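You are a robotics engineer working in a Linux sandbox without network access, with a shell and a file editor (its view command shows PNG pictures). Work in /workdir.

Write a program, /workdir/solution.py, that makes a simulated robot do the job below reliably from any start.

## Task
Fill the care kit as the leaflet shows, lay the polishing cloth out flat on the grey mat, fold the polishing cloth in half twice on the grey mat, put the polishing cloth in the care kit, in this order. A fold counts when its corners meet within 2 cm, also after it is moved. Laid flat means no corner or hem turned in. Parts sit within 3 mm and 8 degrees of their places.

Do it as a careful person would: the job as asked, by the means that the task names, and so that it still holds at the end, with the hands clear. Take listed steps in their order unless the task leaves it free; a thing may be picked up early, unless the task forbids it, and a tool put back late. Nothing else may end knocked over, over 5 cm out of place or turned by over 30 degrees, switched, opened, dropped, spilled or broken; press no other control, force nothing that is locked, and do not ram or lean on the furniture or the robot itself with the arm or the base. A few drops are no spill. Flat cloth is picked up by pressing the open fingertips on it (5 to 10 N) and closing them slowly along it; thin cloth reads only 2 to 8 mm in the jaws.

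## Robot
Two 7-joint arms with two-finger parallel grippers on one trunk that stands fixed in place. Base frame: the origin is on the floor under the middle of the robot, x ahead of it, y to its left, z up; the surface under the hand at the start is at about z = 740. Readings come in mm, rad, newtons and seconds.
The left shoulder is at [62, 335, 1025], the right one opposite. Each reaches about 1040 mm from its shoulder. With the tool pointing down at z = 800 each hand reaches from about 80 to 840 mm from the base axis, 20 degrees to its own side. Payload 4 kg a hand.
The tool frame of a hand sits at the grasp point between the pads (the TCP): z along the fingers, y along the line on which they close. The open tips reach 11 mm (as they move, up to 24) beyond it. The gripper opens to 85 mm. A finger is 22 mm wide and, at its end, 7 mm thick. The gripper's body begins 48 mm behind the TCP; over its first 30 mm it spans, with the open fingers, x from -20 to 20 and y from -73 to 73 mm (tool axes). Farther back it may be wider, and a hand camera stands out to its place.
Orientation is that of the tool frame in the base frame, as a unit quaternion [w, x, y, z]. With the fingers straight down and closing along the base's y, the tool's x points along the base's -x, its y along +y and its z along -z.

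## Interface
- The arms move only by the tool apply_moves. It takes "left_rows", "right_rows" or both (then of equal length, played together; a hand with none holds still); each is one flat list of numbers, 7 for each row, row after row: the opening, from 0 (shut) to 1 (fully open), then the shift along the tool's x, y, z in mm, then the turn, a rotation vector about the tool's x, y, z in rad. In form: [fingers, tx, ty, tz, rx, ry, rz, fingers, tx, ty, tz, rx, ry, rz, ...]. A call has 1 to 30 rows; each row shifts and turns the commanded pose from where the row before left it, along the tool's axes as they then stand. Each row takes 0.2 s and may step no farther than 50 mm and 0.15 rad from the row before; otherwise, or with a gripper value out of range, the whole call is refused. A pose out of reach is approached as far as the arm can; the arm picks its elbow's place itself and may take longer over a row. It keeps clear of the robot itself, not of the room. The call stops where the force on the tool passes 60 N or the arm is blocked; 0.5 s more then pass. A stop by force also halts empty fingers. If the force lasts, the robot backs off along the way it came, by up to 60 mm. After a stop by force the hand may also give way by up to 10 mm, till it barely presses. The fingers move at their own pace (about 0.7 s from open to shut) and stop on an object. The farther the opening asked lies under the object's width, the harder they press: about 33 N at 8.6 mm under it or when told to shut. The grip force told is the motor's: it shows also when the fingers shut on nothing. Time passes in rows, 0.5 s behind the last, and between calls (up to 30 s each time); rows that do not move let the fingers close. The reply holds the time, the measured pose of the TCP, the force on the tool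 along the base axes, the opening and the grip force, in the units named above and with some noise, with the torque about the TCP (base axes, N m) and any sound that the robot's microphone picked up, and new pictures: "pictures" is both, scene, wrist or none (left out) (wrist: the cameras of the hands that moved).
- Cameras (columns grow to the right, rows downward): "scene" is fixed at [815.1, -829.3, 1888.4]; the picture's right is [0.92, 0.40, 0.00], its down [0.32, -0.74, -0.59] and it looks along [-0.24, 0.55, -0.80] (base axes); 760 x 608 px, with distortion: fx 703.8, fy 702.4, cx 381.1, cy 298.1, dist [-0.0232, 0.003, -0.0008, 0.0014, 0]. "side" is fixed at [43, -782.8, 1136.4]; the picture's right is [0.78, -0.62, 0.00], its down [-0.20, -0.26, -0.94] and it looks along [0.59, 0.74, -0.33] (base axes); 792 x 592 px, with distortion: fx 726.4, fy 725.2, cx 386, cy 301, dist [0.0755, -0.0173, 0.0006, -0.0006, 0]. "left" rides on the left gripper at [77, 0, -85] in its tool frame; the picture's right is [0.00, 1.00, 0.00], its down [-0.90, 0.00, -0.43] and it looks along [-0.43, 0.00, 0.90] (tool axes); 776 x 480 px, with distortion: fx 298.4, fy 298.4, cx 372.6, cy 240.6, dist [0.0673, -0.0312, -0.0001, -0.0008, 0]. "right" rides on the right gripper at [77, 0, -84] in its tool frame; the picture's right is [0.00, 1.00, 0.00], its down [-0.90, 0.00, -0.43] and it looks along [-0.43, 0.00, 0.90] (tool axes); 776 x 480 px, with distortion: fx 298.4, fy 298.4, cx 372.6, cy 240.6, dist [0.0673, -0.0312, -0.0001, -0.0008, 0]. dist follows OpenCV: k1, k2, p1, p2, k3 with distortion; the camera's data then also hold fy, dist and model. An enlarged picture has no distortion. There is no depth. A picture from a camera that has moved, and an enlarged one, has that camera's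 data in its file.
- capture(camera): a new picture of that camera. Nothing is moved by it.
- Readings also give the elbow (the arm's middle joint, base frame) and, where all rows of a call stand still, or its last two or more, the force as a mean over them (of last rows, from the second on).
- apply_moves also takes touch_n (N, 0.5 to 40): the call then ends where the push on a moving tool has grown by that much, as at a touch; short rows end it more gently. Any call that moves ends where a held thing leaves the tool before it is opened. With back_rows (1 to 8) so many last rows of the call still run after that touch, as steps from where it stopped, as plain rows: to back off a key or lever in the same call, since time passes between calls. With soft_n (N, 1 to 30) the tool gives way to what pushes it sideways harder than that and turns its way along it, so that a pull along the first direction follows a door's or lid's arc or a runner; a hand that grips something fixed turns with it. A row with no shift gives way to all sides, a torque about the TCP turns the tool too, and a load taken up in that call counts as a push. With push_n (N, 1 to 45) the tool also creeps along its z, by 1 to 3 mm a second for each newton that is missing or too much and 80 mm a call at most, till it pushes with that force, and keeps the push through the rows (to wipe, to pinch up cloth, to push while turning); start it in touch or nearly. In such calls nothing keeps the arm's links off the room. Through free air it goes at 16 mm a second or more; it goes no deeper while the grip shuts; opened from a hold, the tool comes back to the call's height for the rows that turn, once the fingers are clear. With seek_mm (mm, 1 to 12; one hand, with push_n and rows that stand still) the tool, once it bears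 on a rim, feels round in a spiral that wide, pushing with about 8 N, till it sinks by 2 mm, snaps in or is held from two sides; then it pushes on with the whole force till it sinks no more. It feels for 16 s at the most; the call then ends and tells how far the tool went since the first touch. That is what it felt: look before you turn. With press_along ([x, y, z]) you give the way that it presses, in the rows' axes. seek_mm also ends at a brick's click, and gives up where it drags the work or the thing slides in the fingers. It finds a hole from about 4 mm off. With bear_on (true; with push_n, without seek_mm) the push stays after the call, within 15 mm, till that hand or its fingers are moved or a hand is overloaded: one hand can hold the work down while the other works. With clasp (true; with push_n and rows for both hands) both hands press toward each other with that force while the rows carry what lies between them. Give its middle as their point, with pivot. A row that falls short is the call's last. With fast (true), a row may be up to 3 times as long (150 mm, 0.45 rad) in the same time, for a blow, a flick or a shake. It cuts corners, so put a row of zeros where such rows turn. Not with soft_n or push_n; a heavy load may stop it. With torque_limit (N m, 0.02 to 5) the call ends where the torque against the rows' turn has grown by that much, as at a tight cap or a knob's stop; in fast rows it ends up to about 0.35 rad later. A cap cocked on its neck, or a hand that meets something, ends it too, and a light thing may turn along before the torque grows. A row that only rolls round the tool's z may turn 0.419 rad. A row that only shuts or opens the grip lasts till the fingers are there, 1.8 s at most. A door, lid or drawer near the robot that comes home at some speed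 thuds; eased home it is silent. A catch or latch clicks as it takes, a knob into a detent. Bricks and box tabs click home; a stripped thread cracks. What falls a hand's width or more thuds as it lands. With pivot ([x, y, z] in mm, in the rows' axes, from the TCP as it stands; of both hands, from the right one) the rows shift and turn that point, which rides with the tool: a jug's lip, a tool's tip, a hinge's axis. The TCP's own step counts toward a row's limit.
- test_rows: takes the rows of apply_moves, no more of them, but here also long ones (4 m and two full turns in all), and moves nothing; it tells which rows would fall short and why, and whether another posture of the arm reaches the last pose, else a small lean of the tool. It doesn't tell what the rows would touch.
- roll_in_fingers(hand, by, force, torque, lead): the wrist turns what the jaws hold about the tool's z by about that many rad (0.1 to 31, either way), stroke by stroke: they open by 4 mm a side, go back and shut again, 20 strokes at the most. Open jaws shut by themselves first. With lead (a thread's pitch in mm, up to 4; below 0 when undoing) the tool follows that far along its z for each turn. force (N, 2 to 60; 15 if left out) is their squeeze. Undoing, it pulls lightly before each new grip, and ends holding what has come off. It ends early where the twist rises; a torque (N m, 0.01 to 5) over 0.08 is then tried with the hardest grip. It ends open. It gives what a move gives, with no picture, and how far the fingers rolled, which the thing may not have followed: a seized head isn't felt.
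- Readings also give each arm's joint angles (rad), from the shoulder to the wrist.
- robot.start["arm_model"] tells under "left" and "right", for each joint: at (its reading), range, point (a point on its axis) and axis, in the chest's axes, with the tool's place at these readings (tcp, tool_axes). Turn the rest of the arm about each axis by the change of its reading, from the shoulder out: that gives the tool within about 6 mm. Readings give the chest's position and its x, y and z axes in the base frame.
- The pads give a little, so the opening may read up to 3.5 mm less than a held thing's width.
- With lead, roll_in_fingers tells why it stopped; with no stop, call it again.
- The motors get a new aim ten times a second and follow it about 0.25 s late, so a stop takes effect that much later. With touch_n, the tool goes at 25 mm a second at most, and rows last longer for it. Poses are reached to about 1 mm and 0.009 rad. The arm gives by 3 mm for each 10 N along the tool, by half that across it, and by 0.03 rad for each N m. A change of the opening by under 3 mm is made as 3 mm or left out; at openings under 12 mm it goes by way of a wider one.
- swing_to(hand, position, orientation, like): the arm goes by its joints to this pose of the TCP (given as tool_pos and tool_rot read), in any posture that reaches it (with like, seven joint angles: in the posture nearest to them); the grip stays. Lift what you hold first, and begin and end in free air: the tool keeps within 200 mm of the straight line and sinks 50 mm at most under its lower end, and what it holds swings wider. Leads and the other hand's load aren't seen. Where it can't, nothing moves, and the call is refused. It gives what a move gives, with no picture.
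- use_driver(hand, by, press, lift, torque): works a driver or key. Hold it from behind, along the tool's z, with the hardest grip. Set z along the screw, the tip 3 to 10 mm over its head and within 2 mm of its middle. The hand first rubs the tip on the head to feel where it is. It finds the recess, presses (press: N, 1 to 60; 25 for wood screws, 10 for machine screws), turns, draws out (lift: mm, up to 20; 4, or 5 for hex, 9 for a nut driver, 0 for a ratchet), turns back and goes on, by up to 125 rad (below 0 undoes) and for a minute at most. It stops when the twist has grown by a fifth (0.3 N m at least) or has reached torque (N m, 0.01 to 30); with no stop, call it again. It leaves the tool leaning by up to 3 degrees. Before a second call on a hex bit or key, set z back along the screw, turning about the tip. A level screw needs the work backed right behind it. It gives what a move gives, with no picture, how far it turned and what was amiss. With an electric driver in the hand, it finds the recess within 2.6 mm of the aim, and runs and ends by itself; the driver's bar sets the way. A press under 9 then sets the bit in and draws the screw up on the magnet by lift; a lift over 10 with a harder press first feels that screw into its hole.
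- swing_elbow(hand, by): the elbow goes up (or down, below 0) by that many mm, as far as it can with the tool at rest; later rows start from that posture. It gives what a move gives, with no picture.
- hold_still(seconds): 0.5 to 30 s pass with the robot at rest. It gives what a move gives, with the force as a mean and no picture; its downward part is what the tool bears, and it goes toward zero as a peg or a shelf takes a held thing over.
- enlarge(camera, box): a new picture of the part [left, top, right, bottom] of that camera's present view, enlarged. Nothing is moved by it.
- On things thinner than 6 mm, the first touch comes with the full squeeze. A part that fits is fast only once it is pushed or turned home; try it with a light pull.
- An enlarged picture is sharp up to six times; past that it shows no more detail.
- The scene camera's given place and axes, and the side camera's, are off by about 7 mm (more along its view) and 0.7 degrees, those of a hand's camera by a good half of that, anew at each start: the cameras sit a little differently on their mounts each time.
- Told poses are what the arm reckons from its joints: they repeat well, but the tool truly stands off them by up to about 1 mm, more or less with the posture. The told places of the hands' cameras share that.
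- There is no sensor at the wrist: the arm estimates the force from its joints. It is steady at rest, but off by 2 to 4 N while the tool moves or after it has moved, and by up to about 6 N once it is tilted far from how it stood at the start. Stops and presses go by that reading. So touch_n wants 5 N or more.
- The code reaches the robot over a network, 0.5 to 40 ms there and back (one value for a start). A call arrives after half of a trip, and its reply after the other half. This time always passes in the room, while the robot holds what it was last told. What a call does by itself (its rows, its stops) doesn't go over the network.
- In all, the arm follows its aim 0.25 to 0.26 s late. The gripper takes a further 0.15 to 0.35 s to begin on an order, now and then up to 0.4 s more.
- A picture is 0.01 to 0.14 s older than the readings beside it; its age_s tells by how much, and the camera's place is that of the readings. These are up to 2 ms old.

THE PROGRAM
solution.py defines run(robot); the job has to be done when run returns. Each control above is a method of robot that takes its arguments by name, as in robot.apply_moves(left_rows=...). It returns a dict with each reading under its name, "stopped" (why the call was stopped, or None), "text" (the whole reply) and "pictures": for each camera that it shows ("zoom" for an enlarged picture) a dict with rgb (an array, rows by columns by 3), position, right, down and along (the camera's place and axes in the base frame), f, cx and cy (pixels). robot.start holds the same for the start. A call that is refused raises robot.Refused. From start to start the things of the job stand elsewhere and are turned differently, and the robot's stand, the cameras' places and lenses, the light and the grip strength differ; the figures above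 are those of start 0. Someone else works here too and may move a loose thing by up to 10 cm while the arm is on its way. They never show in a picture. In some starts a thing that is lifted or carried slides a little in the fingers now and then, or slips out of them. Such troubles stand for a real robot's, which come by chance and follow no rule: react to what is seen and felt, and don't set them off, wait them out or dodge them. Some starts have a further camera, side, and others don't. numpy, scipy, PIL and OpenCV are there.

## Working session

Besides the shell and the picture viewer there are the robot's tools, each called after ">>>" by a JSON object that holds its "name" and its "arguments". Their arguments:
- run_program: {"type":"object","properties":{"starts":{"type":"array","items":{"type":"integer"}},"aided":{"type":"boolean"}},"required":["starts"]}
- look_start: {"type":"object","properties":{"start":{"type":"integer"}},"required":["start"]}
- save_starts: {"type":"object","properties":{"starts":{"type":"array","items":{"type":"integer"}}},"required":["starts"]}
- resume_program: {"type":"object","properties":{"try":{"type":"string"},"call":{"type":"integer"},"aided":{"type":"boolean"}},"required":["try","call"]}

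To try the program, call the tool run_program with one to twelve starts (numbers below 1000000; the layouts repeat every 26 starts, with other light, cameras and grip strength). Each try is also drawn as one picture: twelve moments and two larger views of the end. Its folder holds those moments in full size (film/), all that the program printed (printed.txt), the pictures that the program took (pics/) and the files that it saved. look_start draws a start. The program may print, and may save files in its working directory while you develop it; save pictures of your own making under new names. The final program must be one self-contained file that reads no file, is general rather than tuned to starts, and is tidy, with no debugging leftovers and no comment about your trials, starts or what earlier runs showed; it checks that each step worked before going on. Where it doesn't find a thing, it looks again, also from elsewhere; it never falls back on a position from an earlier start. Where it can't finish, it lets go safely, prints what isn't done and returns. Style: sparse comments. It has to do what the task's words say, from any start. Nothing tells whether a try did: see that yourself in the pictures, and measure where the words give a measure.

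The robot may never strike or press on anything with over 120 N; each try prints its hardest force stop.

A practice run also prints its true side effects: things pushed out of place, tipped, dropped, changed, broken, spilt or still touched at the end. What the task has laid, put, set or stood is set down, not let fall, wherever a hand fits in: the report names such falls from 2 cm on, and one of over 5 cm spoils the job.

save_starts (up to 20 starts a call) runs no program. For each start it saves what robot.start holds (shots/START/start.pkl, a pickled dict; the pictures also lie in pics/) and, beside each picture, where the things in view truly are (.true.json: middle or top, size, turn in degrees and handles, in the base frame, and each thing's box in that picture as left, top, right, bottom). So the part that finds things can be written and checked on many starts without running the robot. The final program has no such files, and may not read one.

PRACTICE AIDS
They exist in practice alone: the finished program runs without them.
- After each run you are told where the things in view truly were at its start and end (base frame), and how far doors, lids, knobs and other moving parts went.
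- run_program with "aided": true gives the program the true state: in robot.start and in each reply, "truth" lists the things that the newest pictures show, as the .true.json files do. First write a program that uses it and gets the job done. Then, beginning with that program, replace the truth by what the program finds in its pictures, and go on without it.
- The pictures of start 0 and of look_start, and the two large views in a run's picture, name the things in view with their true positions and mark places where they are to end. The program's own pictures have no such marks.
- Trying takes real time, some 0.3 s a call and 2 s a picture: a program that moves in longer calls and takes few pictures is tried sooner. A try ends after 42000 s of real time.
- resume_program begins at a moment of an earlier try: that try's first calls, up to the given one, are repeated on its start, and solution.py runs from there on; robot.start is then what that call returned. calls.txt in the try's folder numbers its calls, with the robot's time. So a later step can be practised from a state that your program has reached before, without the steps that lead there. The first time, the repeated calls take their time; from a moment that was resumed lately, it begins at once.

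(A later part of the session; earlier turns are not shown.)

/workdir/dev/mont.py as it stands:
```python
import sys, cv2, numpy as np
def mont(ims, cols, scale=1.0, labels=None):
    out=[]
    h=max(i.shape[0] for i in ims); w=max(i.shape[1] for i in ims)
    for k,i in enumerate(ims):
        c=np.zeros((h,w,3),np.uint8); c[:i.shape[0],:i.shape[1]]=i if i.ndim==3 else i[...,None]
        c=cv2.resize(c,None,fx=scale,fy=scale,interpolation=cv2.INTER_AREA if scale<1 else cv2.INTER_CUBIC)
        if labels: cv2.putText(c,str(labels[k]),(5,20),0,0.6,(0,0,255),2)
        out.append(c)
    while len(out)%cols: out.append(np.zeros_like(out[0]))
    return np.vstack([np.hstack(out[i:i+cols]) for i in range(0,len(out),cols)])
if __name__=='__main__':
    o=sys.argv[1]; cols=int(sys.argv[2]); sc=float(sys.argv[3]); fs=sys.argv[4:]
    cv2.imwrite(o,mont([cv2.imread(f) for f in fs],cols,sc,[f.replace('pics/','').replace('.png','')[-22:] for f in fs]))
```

>>> {"name": "run_program", "arguments": {"starts": [0,26,52,78,104,130,156,182,208,234,260,286], "aided": true}}

```text
start 0: the program ran to its end; ended at 25 s after 10 calls; force stops 0; side effects: none; picture: runs/007_start0/film.png
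truly, at the start (base frame, mm): link tube middle [605.0, 358.0, 769.0], turned -48.0 degrees; cleaner bottle middle [671.0, 206.0, 776.0], turned 177.0 degrees; polish tin middle [589.0, 259.0, 754.0], turned 154.0 degrees; black loupe middle [766.0, 289.0, 757.0], turned -10.0 degrees; polishing cloth middle [627.0, -71.0, 748.0], its own corners [[506.0, -50.0, 741.0], [457.0, -130.0, 749.0], [724.0, -157.0, 741.0], [728.0, 84.0, 742.0]], 44% lying open; grey mat top [615.0, -60.0, 740.0], turned -90.0 degrees; care kit top [557.0, -382.0, 745.0], turned -90.0 degrees; care kit middle [595.0, -382.0, 753.0], turned -90.0 degrees; care kit leaflet middle [884.0, -69.0, 873.0], turned -89.0 degrees
truly, at the end (base frame, mm): link tube middle [605.0, 358.0, 769.0], turned -48.0 degrees; cleaner bottle middle [671.0, 206.0, 776.0], turned 177.0 degrees; polish tin middle [589.0, 259.0, 754.0], turned 154.0 degrees; black loupe middle [766.0, 289.0, 757.0], turned -10.0 degrees; polishing cloth middle [627.0, -72.0, 748.0], its own corners [[513.0, -38.0, 741.0], [460.0, -131.0, 741.0], [711.0, -157.0, 741.0], [731.0, 80.0, 743.0]], 47% lying open; grey mat top [615.0, -60.0, 740.0], turned -90.0 degrees; care kit top [557.0, -382.0, 745.0], turned -90.0 degrees; care kit leaflet middle [884.0, -69.0, 873.0], turned -89.0 degrees; care kit middle [595.0, -382.0, 753.0], turned -90.0 degrees
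VAR (0, 30, 32, 0, 6, 2)
   cloth  [[506.0, -50.0, 741.0], [457.0, -130.0, 749.0], [724.0, -157.0, 741.0], [728.0, 84.0, 742.0]] open 0.44 top 772.0
[2] t=8.5 rt=25  | l p=[535.7, -61.8, 780.1] F=[0.9, 0.2, -2.3] w=30.4 gf=0.2 | r p=[701.2, -134.5, 780.0] F=[0.2, 0.6, -1.5] w=29.6 gf=0.0
[3] t=9.7 rt=38 down | l p=[535.8, -61.9, 764.7] F=[0.1, 0.0, 1.1] w=30.4 gf=0.1 | r p=[701.1, -134.1, 764.6] F=[-1.4, 0.5, 2.9] w=29.9 gf=0.1
   contact {'left': np.float64(0.09311046841798998), 'right': np.float64(-0.00688953158203276)}
[4] t=18.3 rt=169 pinch | l p=[535.4, -61.5, 765.2] F=[-0.1, 0.2, 1.8] w=1.5 gf=33.4 | r p=[701.6, -134.5, 765.1] F=[0.2, -1.6, 4.5] w=1.5 gf=32.6
[5] t=19.6 rt=194 up | l p=[564.0, -72.8, 834.3] F=[-0.1, 0.0, -1.1] w=1.5 gf=33.3 | r p=[679.5, -112.8, 833.3] F=[0.8, -2.0, 0.0] w=1.5 gf=32.5
   cloth  [[542.0, -69.0, 809.0], [460.0, -132.0, 742.0], [679.0, -122.0, 792.0], [731.0, 80.0, 743.0]] open 0.41 top 818.0
   corner in tool left [ -5. -22.  25.]
   corner in tool right [-7.  6. 41.]
[10] t=25.0 rt=263 open | l p=[524.5, -89.1, 833.7] F=[0.2, 0.6, -0.6] w=34.3 gf=0.0 | r p=[680.3, -155.7, 833.5] F=[-0.2, -0.8, -0.3] w=33.7 gf=0.2
   cloth  [[513.0, -38.0, 741.0], [460.0, -131.0, 741.0], [711.0, -157.0, 741.0], [731.0, 80.0, 743.0]] open 0.47 top 775.0

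start 26: the program ran to its end; ended at 18 s after 10 calls; force stops 0; side effects: none; picture: runs/007_start26/film.png
truly, at the start (base frame, mm): link tube middle [605.0, 358.0, 769.0], turned -48.0 degrees; cleaner bottle middle [671.0, 206.0, 776.0], turned 177.0 degrees; polish tin middle [589.0, 259.0, 754.0], turned 154.0 degrees; black loupe middle [766.0, 289.0, 757.0], turned -10.0 degrees; polishing cloth middle [627.0, -71.0, 748.0], its own corners [[506.0, -50.0, 741.0], [457.0, -130.0, 749.0], [724.0, -157.0, 741.0], [728.0, 84.0, 742.0]], 44% lying open; grey mat top [615.0, -60.0, 740.0], turned -90.0 degrees; care kit top [557.0, -382.0, 745.0], turned -90.0 degrees; care kit middle [595.0, -382.0, 753.0], turned -90.0 degrees
truly, at the end (base frame, mm): link tube middle [605.0, 358.0, 769.0], turned -48.0 degrees; cleaner bottle middle [671.0, 206.0, 776.0], turned 177.0 degrees; polish tin middle [589.0, 259.0, 754.0], turned 154.0 degrees; black loupe middle [766.0, 289.0, 757.0], turned -10.0 degrees; polishing cloth middle [627.0, -72.0, 748.0], its own corners [[508.0, -51.0, 741.0], [459.0, -127.0, 744.0], [727.0, -156.0, 741.0], [728.0, 84.0, 742.0]], 45% lying open; grey mat top [615.0, -60.0, 740.0], turned -90.0 degrees; care kit top [557.0, -382.0, 745.0], turned -90.0 degrees; care kit leaflet middle [884.0, -69.0, 873.0], turned -89.0 degrees; care kit middle [595.0, -382.0, 753.0], turned -90.0 degrees
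VAR (0, 20, 25, 0, 4, 2)
   cloth  [[506.0, -50.0, 741.0], [457.0, -130.0, 749.0], [724.0, -157.0, 741.0], [728.0, 84.0, 742.0]] open 0.44 top 772.0
[2] t=8.3 rt=22  | l p=[528.8, -59.7, 780.8] F=[0.5, -0.7, -1.9] w=20.0 gf=0.1 | r p=[705.8, -139.5, 779.5] F=[-0.7, 0.7, -2.4] w=20.5 gf=0.0
[3] t=9.5 rt=30 down | l p=[529.8, -59.1, 765.1] F=[1.0, -1.2, 2.1] w=20.0 gf=0.2 | r p=[706.8, -139.1, 765.2] F=[-0.6, -0.7, 2.6] w=20.5 gf=0.2
   contact {'left': np.float64(-0.07984564090656932), 'right': np.float64(0.020154359093453422)}
[4] t=12.6 rt=77 pinch | l p=[529.0, -59.5, 764.9] F=[0.3, -1.9, 3.0] w=0.0 gf=17.2 | r p=[706.8, -138.6, 765.0] F=[-0.6, -0.6, 2.8] w=0.0 gf=17.3
[5] t=13.9 rt=92 up | l p=[557.9, -70.2, 833.0] F=[-0.2, -0.9, -1.3] w=0.0 gf=17.0 | r p=[684.9, -117.4, 832.6] F=[-0.5, 0.5, -0.8] w=0.0 gf=17.0
   cloth  [[508.0, -51.0, 741.0], [459.0, -127.0, 744.0], [727.0, -156.0, 741.0], [728.0, 84.0, 742.0]] open 0.45 top 772.0
   corner in tool left [ -1. -53.  92.]
   corner in tool right [ 3. 57. 92.]
[10] t=18.0 rt=120 open | l p=[517.8, -87.5, 833.7] F=[0.2, -1.6, -1.4] w=24.0 gf=0.1 | r p=[684.4, -160.5, 832.2] F=[-1.4, 0.5, 0.1] w=24.0 gf=0.0
   cloth  [[508.0, -51.0, 741.0], [459.0, -127.0, 744.0], [727.0, -156.0, 741.0], [728.0, 84.0, 742.0]] open 0.45 top 772.0

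start 52: the program ran to its end; ended at 30 s after 10 calls; force stops 0; side effects: none; picture: runs/007_start52/film.png
truly, at the start (base frame, mm): link tube middle [605.0, 358.0, 769.0], turned -48.0 degrees; cleaner bottle middle [671.0, 206.0, 776.0], turned 177.0 degrees; polish tin middle [589.0, 259.0, 754.0], turned 154.0 degrees; black loupe middle [766.0, 289.0, 757.0], turned -10.0 degrees; polishing cloth middle [627.0, -71.0, 748.0], its own corners [[506.0, -50.0, 741.0], [457.0, -130.0, 749.0], [724.0, -157.0, 741.0], [728.0, 84.0, 742.0]], 44% lying open; grey mat top [615.0, -60.0, 740.0], turned -90.0 degrees; care kit top [557.0, -382.0, 745.0], turned -90.0 degrees; care kit middle [595.0, -382.0, 753.0], turned -90.0 degrees; care kit leaflet middle [884.0, -69.0, 873.0], turned -89.0 degrees
truly, at the end (base frame, mm): link tube middle [605.0, 358.0, 769.0], turned -48.0 degrees; cleaner bottle middle [671.0, 206.0, 776.0], turned 177.0 degrees; polish tin middle [589.0, 259.0, 754.0], turned 154.0 degrees; black loupe middle [766.0, 289.0, 757.0], turned -10.0 degrees; polishing cloth middle [621.0, -70.0, 747.0], its own corners [[499.0, -48.0, 741.0], [457.0, -117.0, 749.0], [714.0, -155.0, 741.0], [726.0, 80.0, 742.0]], 45% lying open; grey mat top [615.0, -60.0, 740.0], turned -90.0 degrees; care kit top [557.0, -382.0, 745.0], turned -90.0 degrees; care kit leaflet middle [884.0, -69.0, 873.0], turned -89.0 degrees; care kit middle [595.0, -382.0, 753.0], turned -90.0 degrees
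VAR (0, 40, 38, 0, 6, 2)
   cloth  [[506.0, -50.0, 741.0], [457.0, -130.0, 749.0], [724.0, -157.0, 741.0], [728.0, 84.0, 742.0]] open 0.44 top 772.0
[2] t=8.3 rt=25  | l p=[541.3, -64.4, 780.4] F=[-0.3, 0.3, 0.0] w=40.3 gf=0.1 | r p=[696.9, -130.2, 779.4] F=[0.6, 0.8, 2.3] w=39.7 gf=0.0
[3] t=9.5 rt=43 down | l p=[541.3, -64.9, 763.6] F=[0.0, -0.6, -0.1] w=40.3 gf=0.0 | r p=[697.2, -129.8, 763.6] F=[-0.6, 0.4, 4.0] w=40.0 gf=0.4
   contact {'left': np.float64(0.021313857843551887), 'right': np.float64(0.021313857843551887)}
[4] t=22.7 rt=270 pinch | l p=[541.2, -64.2, 764.9] F=[0.0, -0.8, 0.8] w=0.0 gf=31.1 | r p=[697.7, -130.0, 765.3] F=[1.1, 0.4, 7.0] w=6.7 gf=7.6
[5] t=25.6 rt=309 up | l p=[568.2, -75.6, 833.9] F=[-0.2, 0.0, -0.7] w=0.0 gf=31.0 | r p=[675.1, -108.6, 833.1] F=[2.9, 2.4, 1.7] w=6.7 gf=6.6
   cloth  [[499.0, -48.0, 741.0], [454.0, -121.0, 745.0], [683.0, -119.0, 789.0], [726.0, 80.0, 742.0]] open 0.4 top 820.0
   corner in tool left [  0. -74.  93.]
   corner in tool right [-2. 13. 44.]
[10] t=29.7 rt=355 open | l p=[530.0, -91.5, 834.0] F=[-0.5, 0.3, -2.0] w=44.2 gf=0.1 | r p=[675.2, -151.1, 832.6] F=[0.3, -1.2, 1.8] w=43.5 gf=0.1
   cloth  [[499.0, -48.0, 741.0], [457.0, -117.0, 749.0], [714.0, -155.0, 741.0], [726.0, 80.0, 742.0]] open 0.45 top 767.0

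start 78: the program ran to its end; ended at 18 s after 10 calls; force stops 0; side effects: none; picture: runs/007_start78/film.png
truly, at the start (base frame, mm): link tube middle [605.0, 358.0, 769.0], turned -48.0 degrees; cleaner bottle middle [671.0, 206.0, 776.0], turned 177.0 degrees; polish tin middle [589.0, 259.0, 754.0], turned 154.0 degrees; black loupe middle [766.0, 289.0, 757.0], turned -10.0 degrees; polishing cloth middle [627.0, -71.0, 748.0], its own corners [[506.0, -50.0, 741.0], [457.0, -130.0, 749.0], [724.0, -157.0, 741.0], [728.0, 84.0, 742.0]], 44% lying open; grey mat top [615.0, -60.0, 740.0], turned -90.0 degrees; care kit top [557.0, -382.0, 745.0], turned -90.0 degrees; care kit middle [595.0, -382.0, 753.0], turned -90.0 degrees
truly, at the end (base frame, mm): link tube middle [605.0, 358.0, 769.0], turned -48.0 degrees; cleaner bottle middle [671.0, 206.0, 776.0], turned 177.0 degrees; polish tin middle [589.0, 259.0, 754.0], turned 154.0 degrees; black loupe middle [766.0, 289.0, 757.0], turned -10.0 degrees; polishing cloth middle [629.0, -72.0, 750.0], its own corners [[498.0, -55.0, 749.0], [475.0, -105.0, 742.0], [720.0, -160.0, 743.0], [730.0, 83.0, 743.0]], 45% lying open; grey mat top [615.0, -60.0, 740.0], turned -90.0 degrees; care kit top [557.0, -382.0, 745.0], turned -90.0 degrees; care kit leaflet middle [884.0, -69.0, 873.0], turned -89.0 degrees; care kit middle [595.0, -382.0, 753.0], turned -90.0 degrees
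VAR (90, 24, 25, 0, 4, 2)
   cloth  [[506.0, -50.0, 741.0], [457.0, -130.0, 749.0], [724.0, -157.0, 741.0], [728.0, 84.0, 742.0]] open 0.44 top 772.0
[2] t=8.3 rt=22  | l p=[529.6, -60.0, 781.3] F=[-0.6, -0.1, 0.5] w=24.0 gf=0.1 | r p=[705.8, -138.9, 779.7] F=[-0.1, -1.6, 0.0] w=24.4 gf=0.1
[3] t=9.6 rt=32 down | l p=[529.4, -59.6, 765.3] F=[-0.2, 1.3, 2.8] w=24.0 gf=0.0 | r p=[706.2, -138.8, 764.3] F=[0.5, -0.2, 3.3] w=24.4 gf=0.2
   contact {'left': np.float64(0.2958333394426518), 'right': np.float64(-0.7041666605573482)}
[4] t=12.1 rt=73 pinch | l p=[529.6, -59.9, 765.5] F=[-0.1, 1.8, 4.0] w=1.6 gf=37.9 | r p=[706.2, -138.7, 764.4] F=[0.3, -0.3, 4.5] w=1.9 gf=37.9
[5] t=13.4 rt=100 up | l p=[553.3, -71.1, 834.1] F=[-10.1, 6.3, -0.3] w=1.6 gf=37.8 | r p=[688.2, -124.2, 833.5] F=[11.9, -5.7, -1.1] w=1.9 gf=37.7
   cloth  [[528.0, -60.0, 817.0], [475.0, -108.0, 749.0], [699.0, -144.0, 813.0], [730.0, 83.0, 743.0]] open 0.39 top 817.0
   corner in tool left [-28.  -1.  16.]
   corner in tool right [22.  6. 20.]
[10] t=17.8 rt=168 open | l p=[502.1, -48.3, 834.6] F=[0.1, 1.4, 3.2] w=28.3 gf=0.1 | r p=[684.6, -118.0, 831.4] F=[-0.9, -1.4, 0.3] w=28.1 gf=0.1
   cloth  [[498.0, -55.0, 749.0], [475.0, -105.0, 742.0], [720.0, -160.0, 743.0], [730.0, 83.0, 743.0]] open 0.45 top 785.0

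start 104: the program ran to its end; ended at 20 s after 5 calls; force stops 0; side effects: ck cloth is still touched; picture: runs/007_start104/film.png
truly, at the start (base frame, mm): link tube middle [605.0, 358.0, 769.0], turned -48.0 degrees; cleaner bottle middle [671.0, 206.0, 776.0], turned 177.0 degrees; polish tin middle [589.0, 259.0, 754.0], turned 154.0 degrees; black loupe middle [766.0, 289.0, 757.0], turned -10.0 degrees; polishing cloth middle [627.0, -71.0, 748.0], its own corners [[506.0, -50.0, 741.0], [457.0, -130.0, 749.0], [724.0, -157.0, 741.0], [728.0, 84.0, 742.0]], 44% lying open; grey mat top [615.0, -60.0, 740.0], turned -90.0 degrees; care kit top [557.0, -382.0, 745.0], turned -90.0 degrees; care kit middle [595.0, -382.0, 753.0], turned -90.0 degrees; care kit leaflet middle [884.0, -69.0, 873.0], turned -89.0 degrees
truly, at the end (base frame, mm): link tube middle [605.0, 358.0, 769.0], turned -48.0 degrees; cleaner bottle middle [671.0, 206.0, 776.0], turned 177.0 degrees; polish tin middle [589.0, 259.0, 754.0], turned 154.0 degrees; black loupe middle [766.0, 289.0, 757.0], turned -10.0 degrees; polishing cloth middle [630.0, -76.0, 765.0], its own corners [[526.0, -55.0, 809.0], [477.0, -111.0, 743.0], [700.0, -150.0, 814.0], [734.0, 80.0, 743.0]], 40% lying open; grey mat top [615.0, -60.0, 740.0], turned -90.0 degrees; care kit top [557.0, -382.0, 745.0], turned -90.0 degrees; care kit leaflet middle [884.0, -69.0, 873.0], turned -89.0 degrees; care kit middle [595.0, -382.0, 753.0], turned -90.0 degrees
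VAR (90, 30, 32, 0, 6, 2)
   cloth  [[506.0, -50.0, 741.0], [457.0, -130.0, 749.0], [724.0, -157.0, 741.0], [728.0, 84.0, 742.0]] open 0.44 top 772.0
[2] t=8.1 rt=23  | l p=[535.6, -61.8, 780.5] F=[0.0, 1.2, -0.8] w=30.4 gf=0.0 | r p=[700.7, -133.8, 779.7] F=[1.0, 0.5, 1.4] w=29.6 gf=0.1
[3] t=9.2 rt=34 down | l p=[536.1, -61.7, 764.6] F=[-0.6, 2.6, 2.1] w=30.4 gf=0.4 | r p=[701.7, -133.9, 764.6] F=[1.8, 1.4, 4.5] w=29.6 gf=0.4
   contact {'left': np.float64(-0.00688953158203276), 'right': np.float64(-0.00688953158203276)}
[4] t=18.2 rt=165 pinch | l p=[536.3, -61.8, 765.3] F=[-0.1, 2.4, 5.1] w=2.0 gf=33.6 | r p=[701.5, -134.0, 765.1] F=[0.6, 0.9, 3.8] w=2.0 gf=33.6
  resync left [-9.2  1.1 -5.5] None
  resync right [  4.8 -10.8  -2.5] None
[5] t=19.5 rt=187 REACH | l p=[554.3, -72.1, 827.9] F=[-16.8, 9.0, 5.6] w=2.0 gf=33.6 | r p=[685.0, -124.0, 830.9] F=[16.0, -8.3, -6.6] w=2.0 gf=33.6 left hand out of reach, approached as far as the arm can: row 4 (row 4: the arm would meet
t: 19.5
left_tool_pos: [554.3, -72.1, 827.9]
left_tool_rot: [0.01, 0.982, -0.187, 0.033]
left_contact_force: [-16.8, 9.0, 5.6]
left_torque: [-1.34, -2.53, 0.35]
left_grip_width: 2.0
left_finger_force: 33.6
left_joint angles: [0.48, 0.979, -0.473, 1.101, 0.459, 1.089, -0.581]
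left_elbow: [370.9, 175.1, 1262.1]
left hand out of reach, approached as far as the arm can: row 4 (row 4: the arm would meet the other arm; short by 11.0 mm and 0.0 rad)
right_tool_pos: [685.0, -124.0, 830.9]
right_tool_rot: [-0.003, 0.922, -0.387, -0.02]
right_contact_force: [16.0, -8.3, -6.6]
right_torque: [0.74, 1.53, -0.1]
right_grip_width: 2.0
right_finger_force: 33.6
right_joint angles: [0.337, 1.054, 0.101, 0.817, -0.122, 1.304, -1.045]
right_elbow: [407.0, -214.0, 1232.0]
left joints allow a turn about the tool's z of: [3.84, -1.222]
right joints allow a turn about the tool's z of: [0.175, -4.538]
chest position: [-0.0, 0.2, 1024.8]
chest axes: [[1.0, 0.0, 0.0], [0.0, 1.0, 0.0], [0.0, 0.0, 1.0]]

start 130: the program ran to its end; ended at 26 s after 10 calls; force stops 0; side effects: none; picture: runs/007_start130/film.png
truly, at the start (base frame, mm): link tube middle [605.0, 358.0, 769.0], turned -48.0 degrees; cleaner bottle middle [671.0, 206.0, 776.0], turned 177.0 degrees; polish tin middle [589.0, 259.0, 754.0], turned 154.0 degrees; black loupe middle [766.0, 289.0, 757.0], turned -10.0 degrees; polishing cloth middle [627.0, -71.0, 748.0], its own corners [[506.0, -50.0, 741.0], [457.0, -130.0, 749.0], [724.0, -157.0, 741.0], [728.0, 84.0, 742.0]], 44% lying open; grey mat top [615.0, -60.0, 740.0], turned -90.0 degrees; care kit top [557.0, -382.0, 745.0], turned -90.0 degrees; care kit middle [595.0, -382.0, 753.0], turned -90.0 degrees
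truly, at the end (base frame, mm): link tube middle [605.0, 358.0, 769.0], turned -48.0 degrees; cleaner bottle middle [671.0, 206.0, 776.0], turned 177.0 degrees; polish tin middle [589.0, 259.0, 754.0], turned 154.0 degrees; black loupe middle [766.0, 289.0, 757.0], turned -10.0 degrees; polishing cloth middle [626.0, -73.0, 749.0], its own corners [[499.0, -51.0, 741.0], [465.0, -125.0, 742.0], [705.0, -155.0, 741.0], [731.0, 81.0, 743.0]], 46% lying open; grey mat top [615.0, -60.0, 740.0], turned -90.0 degrees; care kit top [557.0, -382.0, 745.0], turned -90.0 degrees; care kit leaflet middle [884.0, -69.0, 873.0], turned -89.0 degrees; care kit middle [595.0, -382.0, 753.0], turned -90.0 degrees
VAR (45, 28, 32, 0, 6, 2)
   cloth  [[506.0, -50.0, 741.0], [457.0, -130.0, 749.0], [724.0, -157.0, 741.0], [728.0, 84.0, 742.0]] open 0.44 top 772.0
[2] t=9.7 rt=26  | l p=[535.0, -62.2, 779.5] F=[1.6, 1.4, -0.8] w=27.6 gf=0.1 | r p=[700.9, -134.4, 780.2] F=[-0.5, 0.7, -0.6] w=28.4 gf=0.0
[3] t=10.9 rt=34 down | l p=[535.6, -62.2, 765.0] F=[0.9, 2.3, 3.5] w=27.6 gf=0.2 | r p=[701.0, -134.0, 764.9] F=[-0.1, 0.9, 3.0] w=28.4 gf=0.2
   contact {'left': np.float64(0.24270018811637328), 'right': np.float64(0.14270018811635055)}
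[4] t=19.5 rt=202 pinch | l p=[535.6, -62.7, 765.4] F=[-0.3, 0.8, 5.3] w=3.2 gf=4.0 | r p=[700.7, -133.7, 765.3] F=[-1.3, -0.7, 2.6] w=2.0 gf=21.0
[5] t=20.8 rt=226 up | l p=[562.6, -73.5, 833.7] F=[1.2, 1.6, 1.0] w=2.0 gf=21.4 | r p=[679.2, -112.5, 834.6] F=[-0.5, -0.8, -0.6] w=2.0 gf=20.7
   cloth  [[544.0, -54.0, 796.0], [472.0, -121.0, 749.0], [681.0, -136.0, 801.0], [731.0, 81.0, 743.0]] open 0.38 top 823.0
   corner in tool left [-25.  10.  38.]
   corner in tool right [23. -2. 34.]
[10] t=25.8 rt=291 open | l p=[522.8, -34.3, 833.3] F=[0.2, 2.1, -2.6] w=32.1 gf=0.0 | r p=[699.3, -102.4, 832.8] F=[0.3, 1.0, 0.2] w=32.1 gf=0.1
   cloth  [[499.0, -51.0, 741.0], [465.0, -125.0, 742.0], [705.0, -155.0, 741.0], [731.0, 81.0, 743.0]] open 0.46 top 775.0

start 156: the program ran to its end; ended at 15 s after 5 calls; force stops 0; side effects: ck cloth is still touched; picture: runs/007_start156/film.png
truly, at the start (base frame, mm): link tube middle [605.0, 358.0, 769.0], turned -48.0 degrees; cleaner bottle middle [671.0, 206.0, 776.0], turned 177.0 degrees; polish tin middle [589.0, 259.0, 754.0], turned 154.0 degrees; black loupe middle [766.0, 289.0, 757.0], turned -10.0 degrees; polishing cloth middle [627.0, -71.0, 748.0], its own corners [[506.0, -50.0, 741.0], [457.0, -130.0, 749.0], [724.0, -157.0, 741.0], [728.0, 84.0, 742.0]], 44% lying open; grey mat top [615.0, -60.0, 740.0], turned -90.0 degrees; care kit top [557.0, -382.0, 745.0], turned -90.0 degrees; care kit middle [595.0, -382.0, 753.0], turned -90.0 degrees
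truly, at the end (base frame, mm): link tube middle [605.0, 358.0, 769.0], turned -48.0 degrees; cleaner bottle middle [671.0, 206.0, 776.0], turned 177.0 degrees; polish tin middle [589.0, 259.0, 754.0], turned 154.0 degrees; black loupe middle [766.0, 289.0, 757.0], turned -10.0 degrees; polishing cloth middle [628.0, -73.0, 753.0], its own corners [[531.0, -62.0, 767.0], [463.0, -133.0, 754.0], [686.0, -137.0, 770.0], [728.0, 84.0, 742.0]], 42% lying open; grey mat top [615.0, -60.0, 740.0], turned -90.0 degrees; care kit top [557.0, -382.0, 745.0], turned -90.0 degrees; care kit leaflet middle [884.0, -69.0, 873.0], turned -89.0 degrees; care kit middle [595.0, -382.0, 753.0], turned -90.0 degrees
VAR (0, 30, 32, 25, 6, 2)
   cloth  [[506.0, -50.0, 741.0], [457.0, -130.0, 749.0], [724.0, -157.0, 741.0], [728.0, 84.0, 742.0]] open 0.44 top 772.0
[2] t=8.3 rt=22  | l p=[533.9, -67.1, 781.7] F=[-0.8, 1.7, -1.3] w=29.6 gf=0.1 | r p=[698.2, -137.7, 782.5] F=[-3.0, 1.7, 1.5] w=29.6 gf=0.0
[3] t=9.4 rt=31 down | l p=[533.9, -65.8, 766.1] F=[-2.3, 3.6, -1.2] w=30.0 gf=0.3 | r p=[698.2, -137.9, 766.9] F=[-2.6, 2.6, 2.8] w=30.0 gf=0.2
   contact {'left': np.float64(-0.9439086893344211), 'right': np.float64(-0.14390868933446654)}
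[4] t=12.5 rt=82 pinch | l p=[533.4, -66.6, 766.6] F=[-0.1, 3.1, 2.2] w=1.5 gf=22.1 | r p=[698.2, -137.7, 767.0] F=[-2.7, 1.3, 3.8] w=1.5 gf=22.7
  resync left [-14.1   6.  -34.9] None
  resync right [  4.7  -5.4 -17.5] None
[5] t=15.0 rt=128 REACH | l p=[547.6, -71.6, 799.9] F=[-0.3, 2.7, -2.5] w=1.1 gf=23.0 | r p=[681.5, -121.9, 818.1] F=[-1.6, 2.3, -1.4] w=1.5 gf=22.7 left hand out of reach, approached as far as the arm can: row 3 (row 3: the arm would meet
t: 15.0
left_tool_pos: [547.6, -71.6, 799.9]
left_tool_rot: [-0.124, 0.81, 0.545, 0.18]
left_contact_force: [-0.3, 2.7, -2.5]
left_torque: [-0.25, -0.23, -0.17]
left_grip_width: 1.1
left_finger_force: 23.0
left_joint angles: [1.037, 1.203, 0.536, 0.756, -0.094, 1.424, -1.939]
left_elbow: [266.2, -6.0, 1173.2]
left hand out of reach, approached as far as the arm can: row 3 (row 3: the arm would meet the other arm; short by 19.0 mm and 0.0 rad)
right_tool_pos: [681.5, -121.9, 818.1]
right_tool_rot: [-0.081, 0.903, 0.372, 0.2]
right_contact_force: [-1.6, 2.3, -1.4]
right_torque: [0.05, -0.21, -0.4]
right_grip_width: 1.5
right_finger_force: 22.7
right_joint angles: [0.188, 0.826, -0.045, 1.485, -0.415, 0.492, 0.902]
right_elbow: [364.9, -277.1, 1310.0]
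left joints allow a turn about the tool's z of: [5.411, -1.222]
right joints allow a turn about the tool's z of: [1.222, -0.873]
chest position: [0.1, 0.2, 1024.7]
chest axes: [[1.0, 0.0, 0.0], [0.0, 1.0, 0.0], [0.0, 0.0, 1.0]]

start 182: the program ran to its end; ended at 21 s after 10 calls; force stops 0; side effects: none; picture: runs/007_start182/film.png
truly, at the start (base frame, mm): link tube middle [605.0, 358.0, 769.0], turned -48.0 degrees; cleaner bottle middle [671.0, 206.0, 776.0], turned 177.0 degrees; polish tin middle [589.0, 259.0, 754.0], turned 154.0 degrees; black loupe middle [766.0, 289.0, 757.0], turned -10.0 degrees; polishing cloth middle [627.0, -71.0, 748.0], its own corners [[506.0, -50.0, 741.0], [457.0, -130.0, 749.0], [724.0, -157.0, 741.0], [728.0, 84.0, 742.0]], 44% lying open; grey mat top [615.0, -60.0, 740.0], turned -90.0 degrees; care kit top [557.0, -382.0, 745.0], turned -90.0 degrees; care kit middle [595.0, -382.0, 753.0], turned -90.0 degrees
truly, at the end (base frame, mm): link tube middle [605.0, 358.0, 769.0], turned -48.0 degrees; cleaner bottle middle [671.0, 206.0, 776.0], turned 177.0 degrees; polish tin middle [589.0, 259.0, 754.0], turned 154.0 degrees; black loupe middle [766.0, 289.0, 757.0], turned -10.0 degrees; polishing cloth middle [627.0, -71.0, 749.0], its own corners [[496.0, -55.0, 742.0], [466.0, -120.0, 741.0], [716.0, -161.0, 741.0], [732.0, 82.0, 743.0]], 46% lying open; grey mat top [615.0, -60.0, 740.0], turned -90.0 degrees; care kit top [557.0, -382.0, 745.0], turned -90.0 degrees; care kit leaflet middle [884.0, -69.0, 873.0], turned -89.0 degrees; care kit middle [595.0, -382.0, 753.0], turned -90.0 degrees
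VAR (90, 26, 28, 25, 5, 2)
   cloth  [[506.0, -50.0, 741.0], [457.0, -130.0, 749.0], [724.0, -157.0, 741.0], [728.0, 84.0, 742.0]] open 0.44 top 772.0
[2] t=10.3 rt=27  | l p=[527.3, -57.6, 781.3] F=[0.9, -0.6, -0.7] w=26.0 gf=0.0 | r p=[700.5, -133.3, 782.2] F=[-0.2, 0.1, -0.9] w=26.0 gf=0.0
[3] t=11.5 rt=34 down | l p=[527.5, -58.1, 767.0] F=[2.3, -1.0, 5.4] w=26.0 gf=0.0 | r p=[700.7, -133.6, 767.4] F=[-1.3, -0.1, 2.7] w=26.0 gf=0.1
   contact {'left': np.float64(-0.3002070942783348), 'right': np.float64(0.09979290572164246)}
[4] t=15.0 rt=91 pinch | l p=[527.3, -58.5, 767.2] F=[0.2, 0.6, 7.1] w=1.7 gf=40.9 | r p=[700.9, -132.7, 767.5] F=[-0.2, 0.3, 2.8] w=1.7 gf=40.8
[5] t=16.3 rt=115 up | l p=[555.0, -68.5, 834.6] F=[-0.5, 1.6, -0.4] w=1.7 gf=40.5 | r p=[679.1, -112.3, 835.7] F=[1.3, -1.4, 0.4] w=1.7 gf=40.8
   cloth  [[536.0, -53.0, 811.0], [471.0, -114.0, 741.0], [699.0, -136.0, 807.0], [731.0, 82.0, 743.0]] open 0.39 top 820.0
   corner in tool left [-31.  -7.  11.]
   corner in tool right [16.  2. 39.]
[10] t=21.1 rt=189 open | l p=[501.4, -48.6, 821.9] F=[2.2, 1.2, 2.8] w=30.5 gf=0.0 | r p=[681.1, -115.0, 822.0] F=[1.0, 0.6, -0.4] w=30.5 gf=0.1
   cloth  [[496.0, -55.0, 742.0], [466.0, -120.0, 741.0], [716.0, -161.0, 741.0], [732.0, 82.0, 743.0]] open 0.46 top 777.0

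start 208: the program ran to its end; ended at 19 s after 10 calls; force stops 0; side effects: none; picture: runs/007_start208/film.png
truly, at the start (base frame, mm): link tube middle [605.0, 358.0, 769.0], turned -48.0 degrees; cleaner bottle middle [671.0, 206.0, 776.0], turned 177.0 degrees; polish tin middle [589.0, 259.0, 754.0], turned 154.0 degrees; black loupe middle [766.0, 289.0, 757.0], turned -10.0 degrees; polishing cloth middle [627.0, -71.0, 748.0], its own corners [[506.0, -50.0, 741.0], [457.0, -130.0, 749.0], [724.0, -157.0, 741.0], [728.0, 84.0, 742.0]], 44% lying open; grey mat top [615.0, -60.0, 740.0], turned -90.0 degrees; care kit top [557.0, -382.0, 745.0], turned -90.0 degrees; care kit middle [595.0, -382.0, 753.0], turned -90.0 degrees
truly, at the end (base frame, mm): link tube middle [605.0, 358.0, 769.0], turned -48.0 degrees; cleaner bottle middle [671.0, 206.0, 776.0], turned 177.0 degrees; polish tin middle [589.0, 259.0, 754.0], turned 154.0 degrees; black loupe middle [766.0, 289.0, 757.0], turned -10.0 degrees; polishing cloth middle [628.0, -72.0, 747.0], its own corners [[505.0, -51.0, 741.0], [461.0, -123.0, 742.0], [716.0, -157.0, 741.0], [728.0, 84.0, 742.0]], 46% lying open; grey mat top [615.0, -60.0, 740.0], turned -90.0 degrees; care kit top [557.0, -382.0, 745.0], turned -90.0 degrees; care kit leaflet middle [884.0, -69.0, 873.0], turned -89.0 degrees; care kit middle [595.0, -382.0, 753.0], turned -90.0 degrees
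VAR (0, 30, 32, 0, 1, 2)
   cloth  [[506.0, -50.0, 741.0], [457.0, -130.0, 749.0], [724.0, -157.0, 741.0], [728.0, 84.0, 742.0]] open 0.44 top 772.0
[2] t=8.4 rt=26  | l p=[535.5, -61.6, 778.9] F=[0.2, 0.1, 0.3] w=30.4 gf=0.1 | r p=[700.8, -134.3, 779.5] F=[-0.1, 1.5, -1.3] w=30.0 gf=0.1
[3] t=9.6 rt=39 down | l p=[535.4, -61.9, 764.8] F=[-0.2, -0.1, 3.1] w=30.4 gf=0.5 | r p=[701.5, -134.3, 764.3] F=[1.9, 0.0, 3.3] w=30.0 gf=0.0
   contact {'left': np.float64(0.19311046841789903), 'right': np.float64(-0.30688953158210097)}
[4] t=11.7 rt=79 pinch | l p=[535.6, -62.3, 765.1] F=[-0.8, -0.1, 3.6] w=0.0 gf=34.9 | r p=[702.3, -134.1, 764.7] F=[2.3, 0.1, 4.8] w=1.6 gf=43.7
[5] t=13.8 rt=119 up | l p=[563.2, -73.2, 833.3] F=[0.0, -0.3, 0.0] w=0.0 gf=35.8 | r p=[680.0, -112.8, 832.2] F=[2.3, 0.1, -1.2] w=1.6 gf=43.7
   cloth  [[506.0, -51.0, 741.0], [461.0, -124.0, 742.0], [682.0, -126.0, 793.0], [728.0, 84.0, 742.0]] open 0.42 top 815.0
   corner in tool left [ -1. -61.  93.]
   corner in tool right [-8. 11. 39.]
[10] t=18.6 rt=191 open | l p=[524.2, -89.3, 832.7] F=[-0.6, -1.0, -0.7] w=34.0 gf=0.0 | r p=[679.3, -155.6, 832.1] F=[0.4, -0.2, -0.7] w=34.4 gf=0.1
   cloth  [[505.0, -51.0, 741.0], [461.0, -123.0, 742.0], [716.0, -157.0, 741.0], [728.0, 84.0, 742.0]] open 0.46 top 772.0

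start 234: the program ran to its end; ended at 29 s after 10 calls; force stops 0; side effects: none; picture: runs/007_start234/film.png
truly, at the start (base frame, mm): link tube middle [605.0, 358.0, 769.0], turned -48.0 degrees; cleaner bottle middle [671.0, 206.0, 776.0], turned 177.0 degrees; polish tin middle [589.0, 259.0, 754.0], turned 154.0 degrees; black loupe middle [766.0, 289.0, 757.0], turned -10.0 degrees; polishing cloth middle [627.0, -71.0, 748.0], its own corners [[506.0, -50.0, 741.0], [457.0, -130.0, 749.0], [724.0, -157.0, 741.0], [728.0, 84.0, 742.0]], 44% lying open; grey mat top [615.0, -60.0, 740.0], turned -90.0 degrees; care kit top [557.0, -382.0, 745.0], turned -90.0 degrees; care kit middle [595.0, -382.0, 753.0], turned -90.0 degrees; care kit leaflet middle [884.0, -69.0, 873.0], turned -89.0 degrees
truly, at the end (base frame, mm): link tube middle [605.0, 358.0, 769.0], turned -48.0 degrees; cleaner bottle middle [671.0, 206.0, 776.0], turned 177.0 degrees; polish tin middle [589.0, 259.0, 754.0], turned 154.0 degrees; black loupe middle [766.0, 289.0, 757.0], turned -10.0 degrees; polishing cloth middle [625.0, -68.0, 747.0], its own corners [[528.0, -6.0, 743.0], [459.0, -123.0, 745.0], [715.0, -155.0, 741.0], [729.0, 83.0, 743.0]], 48% lying open; grey mat top [615.0, -60.0, 740.0], turned -90.0 degrees; care kit top [557.0, -382.0, 745.0], turned -90.0 degrees; care kit leaflet middle [884.0, -69.0, 873.0], turned -89.0 degrees; care kit middle [595.0, -382.0, 753.0], turned -90.0 degrees
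VAR (0, 30, 32, 0, 6, 3.5)
   cloth  [[506.0, -50.0, 741.0], [457.0, -130.0, 749.0], [724.0, -157.0, 741.0], [728.0, 84.0, 742.0]] open 0.44 top 772.0
[2] t=9.7 rt=29  | l p=[535.3, -62.0, 780.6] F=[1.2, 0.1, 0.1] w=30.5 gf=0.1 | r p=[701.4, -134.7, 780.1] F=[2.5, -0.2, 0.7] w=30.5 gf=0.1
[3] t=10.8 rt=44 down | l p=[535.7, -62.3, 764.6] F=[0.0, 1.0, 4.4] w=30.8 gf=0.4 | r p=[702.2, -134.2, 765.2] F=[0.2, 0.2, 3.7] w=30.5 gf=0.3
   contact {'left': np.float64(-0.00688953158203276), 'right': np.float64(0.59311046841799)}
[4] t=23.8 rt=259 pinch | l p=[535.1, -62.6, 765.4] F=[-0.8, 1.6, 5.9] w=0.0 gf=22.8 | r p=[702.8, -133.8, 765.8] F=[2.0, 0.5, 6.3] w=3.5 gf=2.4
[5] t=25.1 rt=275 up | l p=[563.1, -72.9, 832.7] F=[0.1, 0.3, 1.3] w=0.0 gf=23.1 | r p=[680.1, -112.8, 832.4] F=[3.0, 0.3, -0.8] w=1.6 gf=23.3
   cloth  [[560.0, -33.0, 789.0], [461.0, -127.0, 752.0], [681.0, -124.0, 790.0], [729.0, 83.0, 742.0]] open 0.41 top 815.0
   corner in tool left [ 36. -18.  44.]
   corner in tool right [-7.  8. 42.]
[10] t=29.2 rt=321 open | l p=[523.3, -90.3, 833.2] F=[0.0, 0.8, 1.4] w=33.5 gf=0.0 | r p=[680.8, -156.0, 832.9] F=[3.3, 0.6, 0.8] w=33.5 gf=0.0
   cloth  [[528.0, -6.0, 743.0], [459.0, -123.0, 745.0], [715.0, -155.0, 741.0], [729.0, 83.0, 743.0]] open 0.48 top 770.0

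start 260: the program ran to its end; ended at 21 s after 10 calls; force stops 0; side effects: none; picture: runs/007_start260/film.png
truly, at the start (base frame, mm): link tube middle [605.0, 358.0, 769.0], turned -48.0 degrees; cleaner bottle middle [671.0, 206.0, 776.0], turned 177.0 degrees; polish tin middle [589.0, 259.0, 754.0], turned 154.0 degrees; black loupe middle [766.0, 289.0, 757.0], turned -10.0 degrees; polishing cloth middle [627.0, -71.0, 748.0], its own corners [[506.0, -50.0, 741.0], [457.0, -130.0, 749.0], [724.0, -157.0, 741.0], [728.0, 84.0, 742.0]], 44% lying open; grey mat top [615.0, -60.0, 740.0], turned -90.0 degrees; care kit top [557.0, -382.0, 745.0], turned -90.0 degrees; care kit middle [595.0, -382.0, 753.0], turned -90.0 degrees
truly, at the end (base frame, mm): link tube middle [605.0, 358.0, 769.0], turned -48.0 degrees; cleaner bottle middle [671.0, 206.0, 776.0], turned 177.0 degrees; polish tin middle [589.0, 259.0, 754.0], turned 154.0 degrees; black loupe middle [766.0, 289.0, 757.0], turned -10.0 degrees; polishing cloth middle [627.0, -71.0, 748.0], its own corners [[507.0, -51.0, 741.0], [458.0, -129.0, 749.0], [725.0, -157.0, 741.0], [728.0, 84.0, 742.0]], 45% lying open; grey mat top [615.0, -60.0, 740.0], turned -90.0 degrees; care kit top [557.0, -382.0, 745.0], turned -90.0 degrees; care kit leaflet middle [884.0, -69.0, 873.0], turned -89.0 degrees; care kit middle [595.0, -382.0, 753.0], turned -90.0 degrees
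VAR (0, 14, 20, 0, 3, 2)
   cloth  [[506.0, -50.0, 741.0], [457.0, -130.0, 749.0], [724.0, -157.0, 741.0], [728.0, 84.0, 742.0]] open 0.44 top 772.0
[2] t=8.1 rt=21  | l p=[524.6, -58.1, 780.8] F=[0.5, 0.0, 1.5] w=14.5 gf=0.1 | r p=[710.1, -142.1, 781.8] F=[0.2, 1.0, -0.2] w=13.6 gf=0.0
[3] t=9.3 rt=29 down | l p=[524.6, -57.8, 765.0] F=[0.4, 0.0, 2.6] w=14.5 gf=0.3 | r p=[710.4, -142.4, 765.6] F=[0.4, 0.5, 2.8] w=13.6 gf=0.0
   contact {'left': np.float64(-0.31125042384007884), 'right': np.float64(0.2887495761599439)}
[4] t=15.7 rt=118 pinch | l p=[524.6, -57.8, 764.6] F=[1.2, -0.1, 4.1] w=0.0 gf=30.3 | r p=[710.9, -142.4, 765.4] F=[0.7, 0.5, 3.6] w=2.0 gf=1.0
[5] t=17.1 rt=130 up | l p=[552.6, -68.0, 833.5] F=[1.2, 0.6, 0.4] w=0.0 gf=30.5 | r p=[688.4, -120.8, 833.8] F=[2.8, -0.2, -0.9] w=0.0 gf=30.2
   cloth  [[507.0, -51.0, 741.0], [458.0, -129.0, 749.0], [725.0, -157.0, 741.0], [728.0, 84.0, 742.0]] open 0.45 top 772.0
   corner in tool left [ -1. -48.  93.]
   corner in tool right [-0. 52. 93.]
[10] t=21.0 rt=166 open | l p=[513.7, -85.4, 834.0] F=[0.8, 0.4, 0.2] w=18.0 gf=0.1 | r p=[687.8, -164.3, 833.6] F=[1.5, 0.2, -0.5] w=18.0 gf=0.2
   cloth  [[507.0, -51.0, 741.0], [458.0, -129.0, 749.0], [725.0, -157.0, 741.0], [728.0, 84.0, 742.0]] open 0.45 top 772.0

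start 286: the program ran to its end; ended at 22 s after 10 calls; force stops 0; side effects: none; picture: runs/007_start286/film.png
truly, at the start (base frame, mm): link tube middle [605.0, 358.0, 769.0], turned -48.0 degrees; cleaner bottle middle [671.0, 206.0, 776.0], turned 177.0 degrees; polish tin middle [589.0, 259.0, 754.0], turned 154.0 degrees; black loupe middle [766.0, 289.0, 757.0], turned -10.0 degrees; polishing cloth middle [627.0, -71.0, 748.0], its own corners [[506.0, -50.0, 741.0], [457.0, -130.0, 749.0], [724.0, -157.0, 741.0], [728.0, 84.0, 742.0]], 44% lying open; grey mat top [615.0, -60.0, 740.0], turned -90.0 degrees; care kit top [557.0, -382.0, 745.0], turned -90.0 degrees; care kit middle [595.0, -382.0, 753.0], turned -90.0 degrees
truly, at the end (base frame, mm): link tube middle [605.0, 358.0, 769.0], turned -48.0 degrees; cleaner bottle middle [671.0, 206.0, 776.0], turned 177.0 degrees; polish tin middle [589.0, 259.0, 754.0], turned 154.0 degrees; black loupe middle [766.0, 289.0, 757.0], turned -10.0 degrees; polishing cloth middle [628.0, -71.0, 749.0], its own corners [[498.0, -61.0, 745.0], [466.0, -118.0, 742.0], [695.0, -151.0, 741.0], [730.0, 83.0, 743.0]], 44% lying open; grey mat top [615.0, -60.0, 740.0], turned -90.0 degrees; care kit top [557.0, -382.0, 745.0], turned -90.0 degrees; care kit leaflet middle [884.0, -69.0, 873.0], turned -89.0 degrees; care kit middle [595.0, -382.0, 753.0], turned -90.0 degrees
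VAR (90, 16, 20, 0, 3, 2)
   cloth  [[506.0, -50.0, 741.0], [457.0, -130.0, 749.0], [724.0, -157.0, 741.0], [728.0, 84.0, 742.0]] open 0.44 top 772.0
[2] t=8.3 rt=23  | l p=[524.9, -58.2, 780.0] F=[1.8, -0.2, 0.5] w=15.7 gf=0.2 | r p=[709.2, -142.1, 779.8] F=[-0.3, -0.5, -0.8] w=16.3 gf=0.0
[3] t=9.4 rt=31 down | l p=[525.2, -58.0, 765.3] F=[1.0, -0.1, 3.6] w=15.7 gf=0.1 | r p=[709.8, -141.7, 765.1] F=[0.5, -0.6, 2.1] w=16.3 gf=0.0
   contact {'left': np.float64(0.01500634684441593), 'right': np.float64(-0.18499365315551586)}
[4] t=11.8 rt=73 pinch | l p=[525.7, -58.0, 765.2] F=[1.1, -0.7, 4.3] w=1.6 gf=31.4 | r p=[710.0, -141.7, 765.0] F=[1.2, -1.5, 3.3] w=0.3 gf=25.2
[5] t=13.2 rt=101 up | l p=[551.5, -68.6, 833.5] F=[-4.6, 2.3, 1.3] w=1.6 gf=30.7 | r p=[689.9, -124.0, 833.9] F=[4.9, -2.5, -0.7] w=0.0 gf=24.3
   cloth  [[531.0, -62.0, 810.0], [469.0, -121.0, 749.0], [702.0, -139.0, 798.0], [730.0, 83.0, 742.0]] open 0.4 top 814.0
   corner in tool left [-22.   1.  23.]
   corner in tool right [20.  2. 36.]
[10] t=21.6 rt=205 open | l p=[497.1, -46.3, 833.5] F=[0.7, -0.8, 0.5] w=20.0 gf=0.1 | r p=[687.9, -120.7, 832.8] F=[1.7, 0.3, 1.2] w=20.3 gf=0.0
   cloth  [[498.0, -61.0, 745.0], [466.0, -118.0, 742.0], [695.0, -151.0, 741.0], [730.0, 83.0, 743.0]] open 0.44 top 774.0
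```

```bash
ls /workdir/runs/007_start0/pics/*.png
```

```text
/workdir/runs/007_start0/pics/000_left.png
/workdir/runs/007_start0/pics/000_right.png
/workdir/runs/007_start0/pics/000_scene.png
/workdir/runs/007_start0/pics/000_side.png
/workdir/runs/007_start0/pics/003_left.png
/workdir/runs/007_start0/pics/003_right.png
/workdir/runs/007_start0/pics/008_zoom.png
/workdir/runs/007_start0/pics/009_zoom.png
/workdir/runs/007_start0/pics/010_zoom.png
/workdir/runs/007_start0/pics/012_left.png
/workdir/runs/007_start0/pics/012_right.png
```

```bash
cd /workdir; A=""; for s in 0 78 130 182; do R=runs/007_start$s/pics; A="$A $(ls $R/*_zoom.png | sed -n '2,3p' | tr '\n' ' ') $(ls $R/*_right.png | tail -1)"; done; python3 dev/mont.py view/a.png 3 0.7 $A
```

```text
(no output)
```

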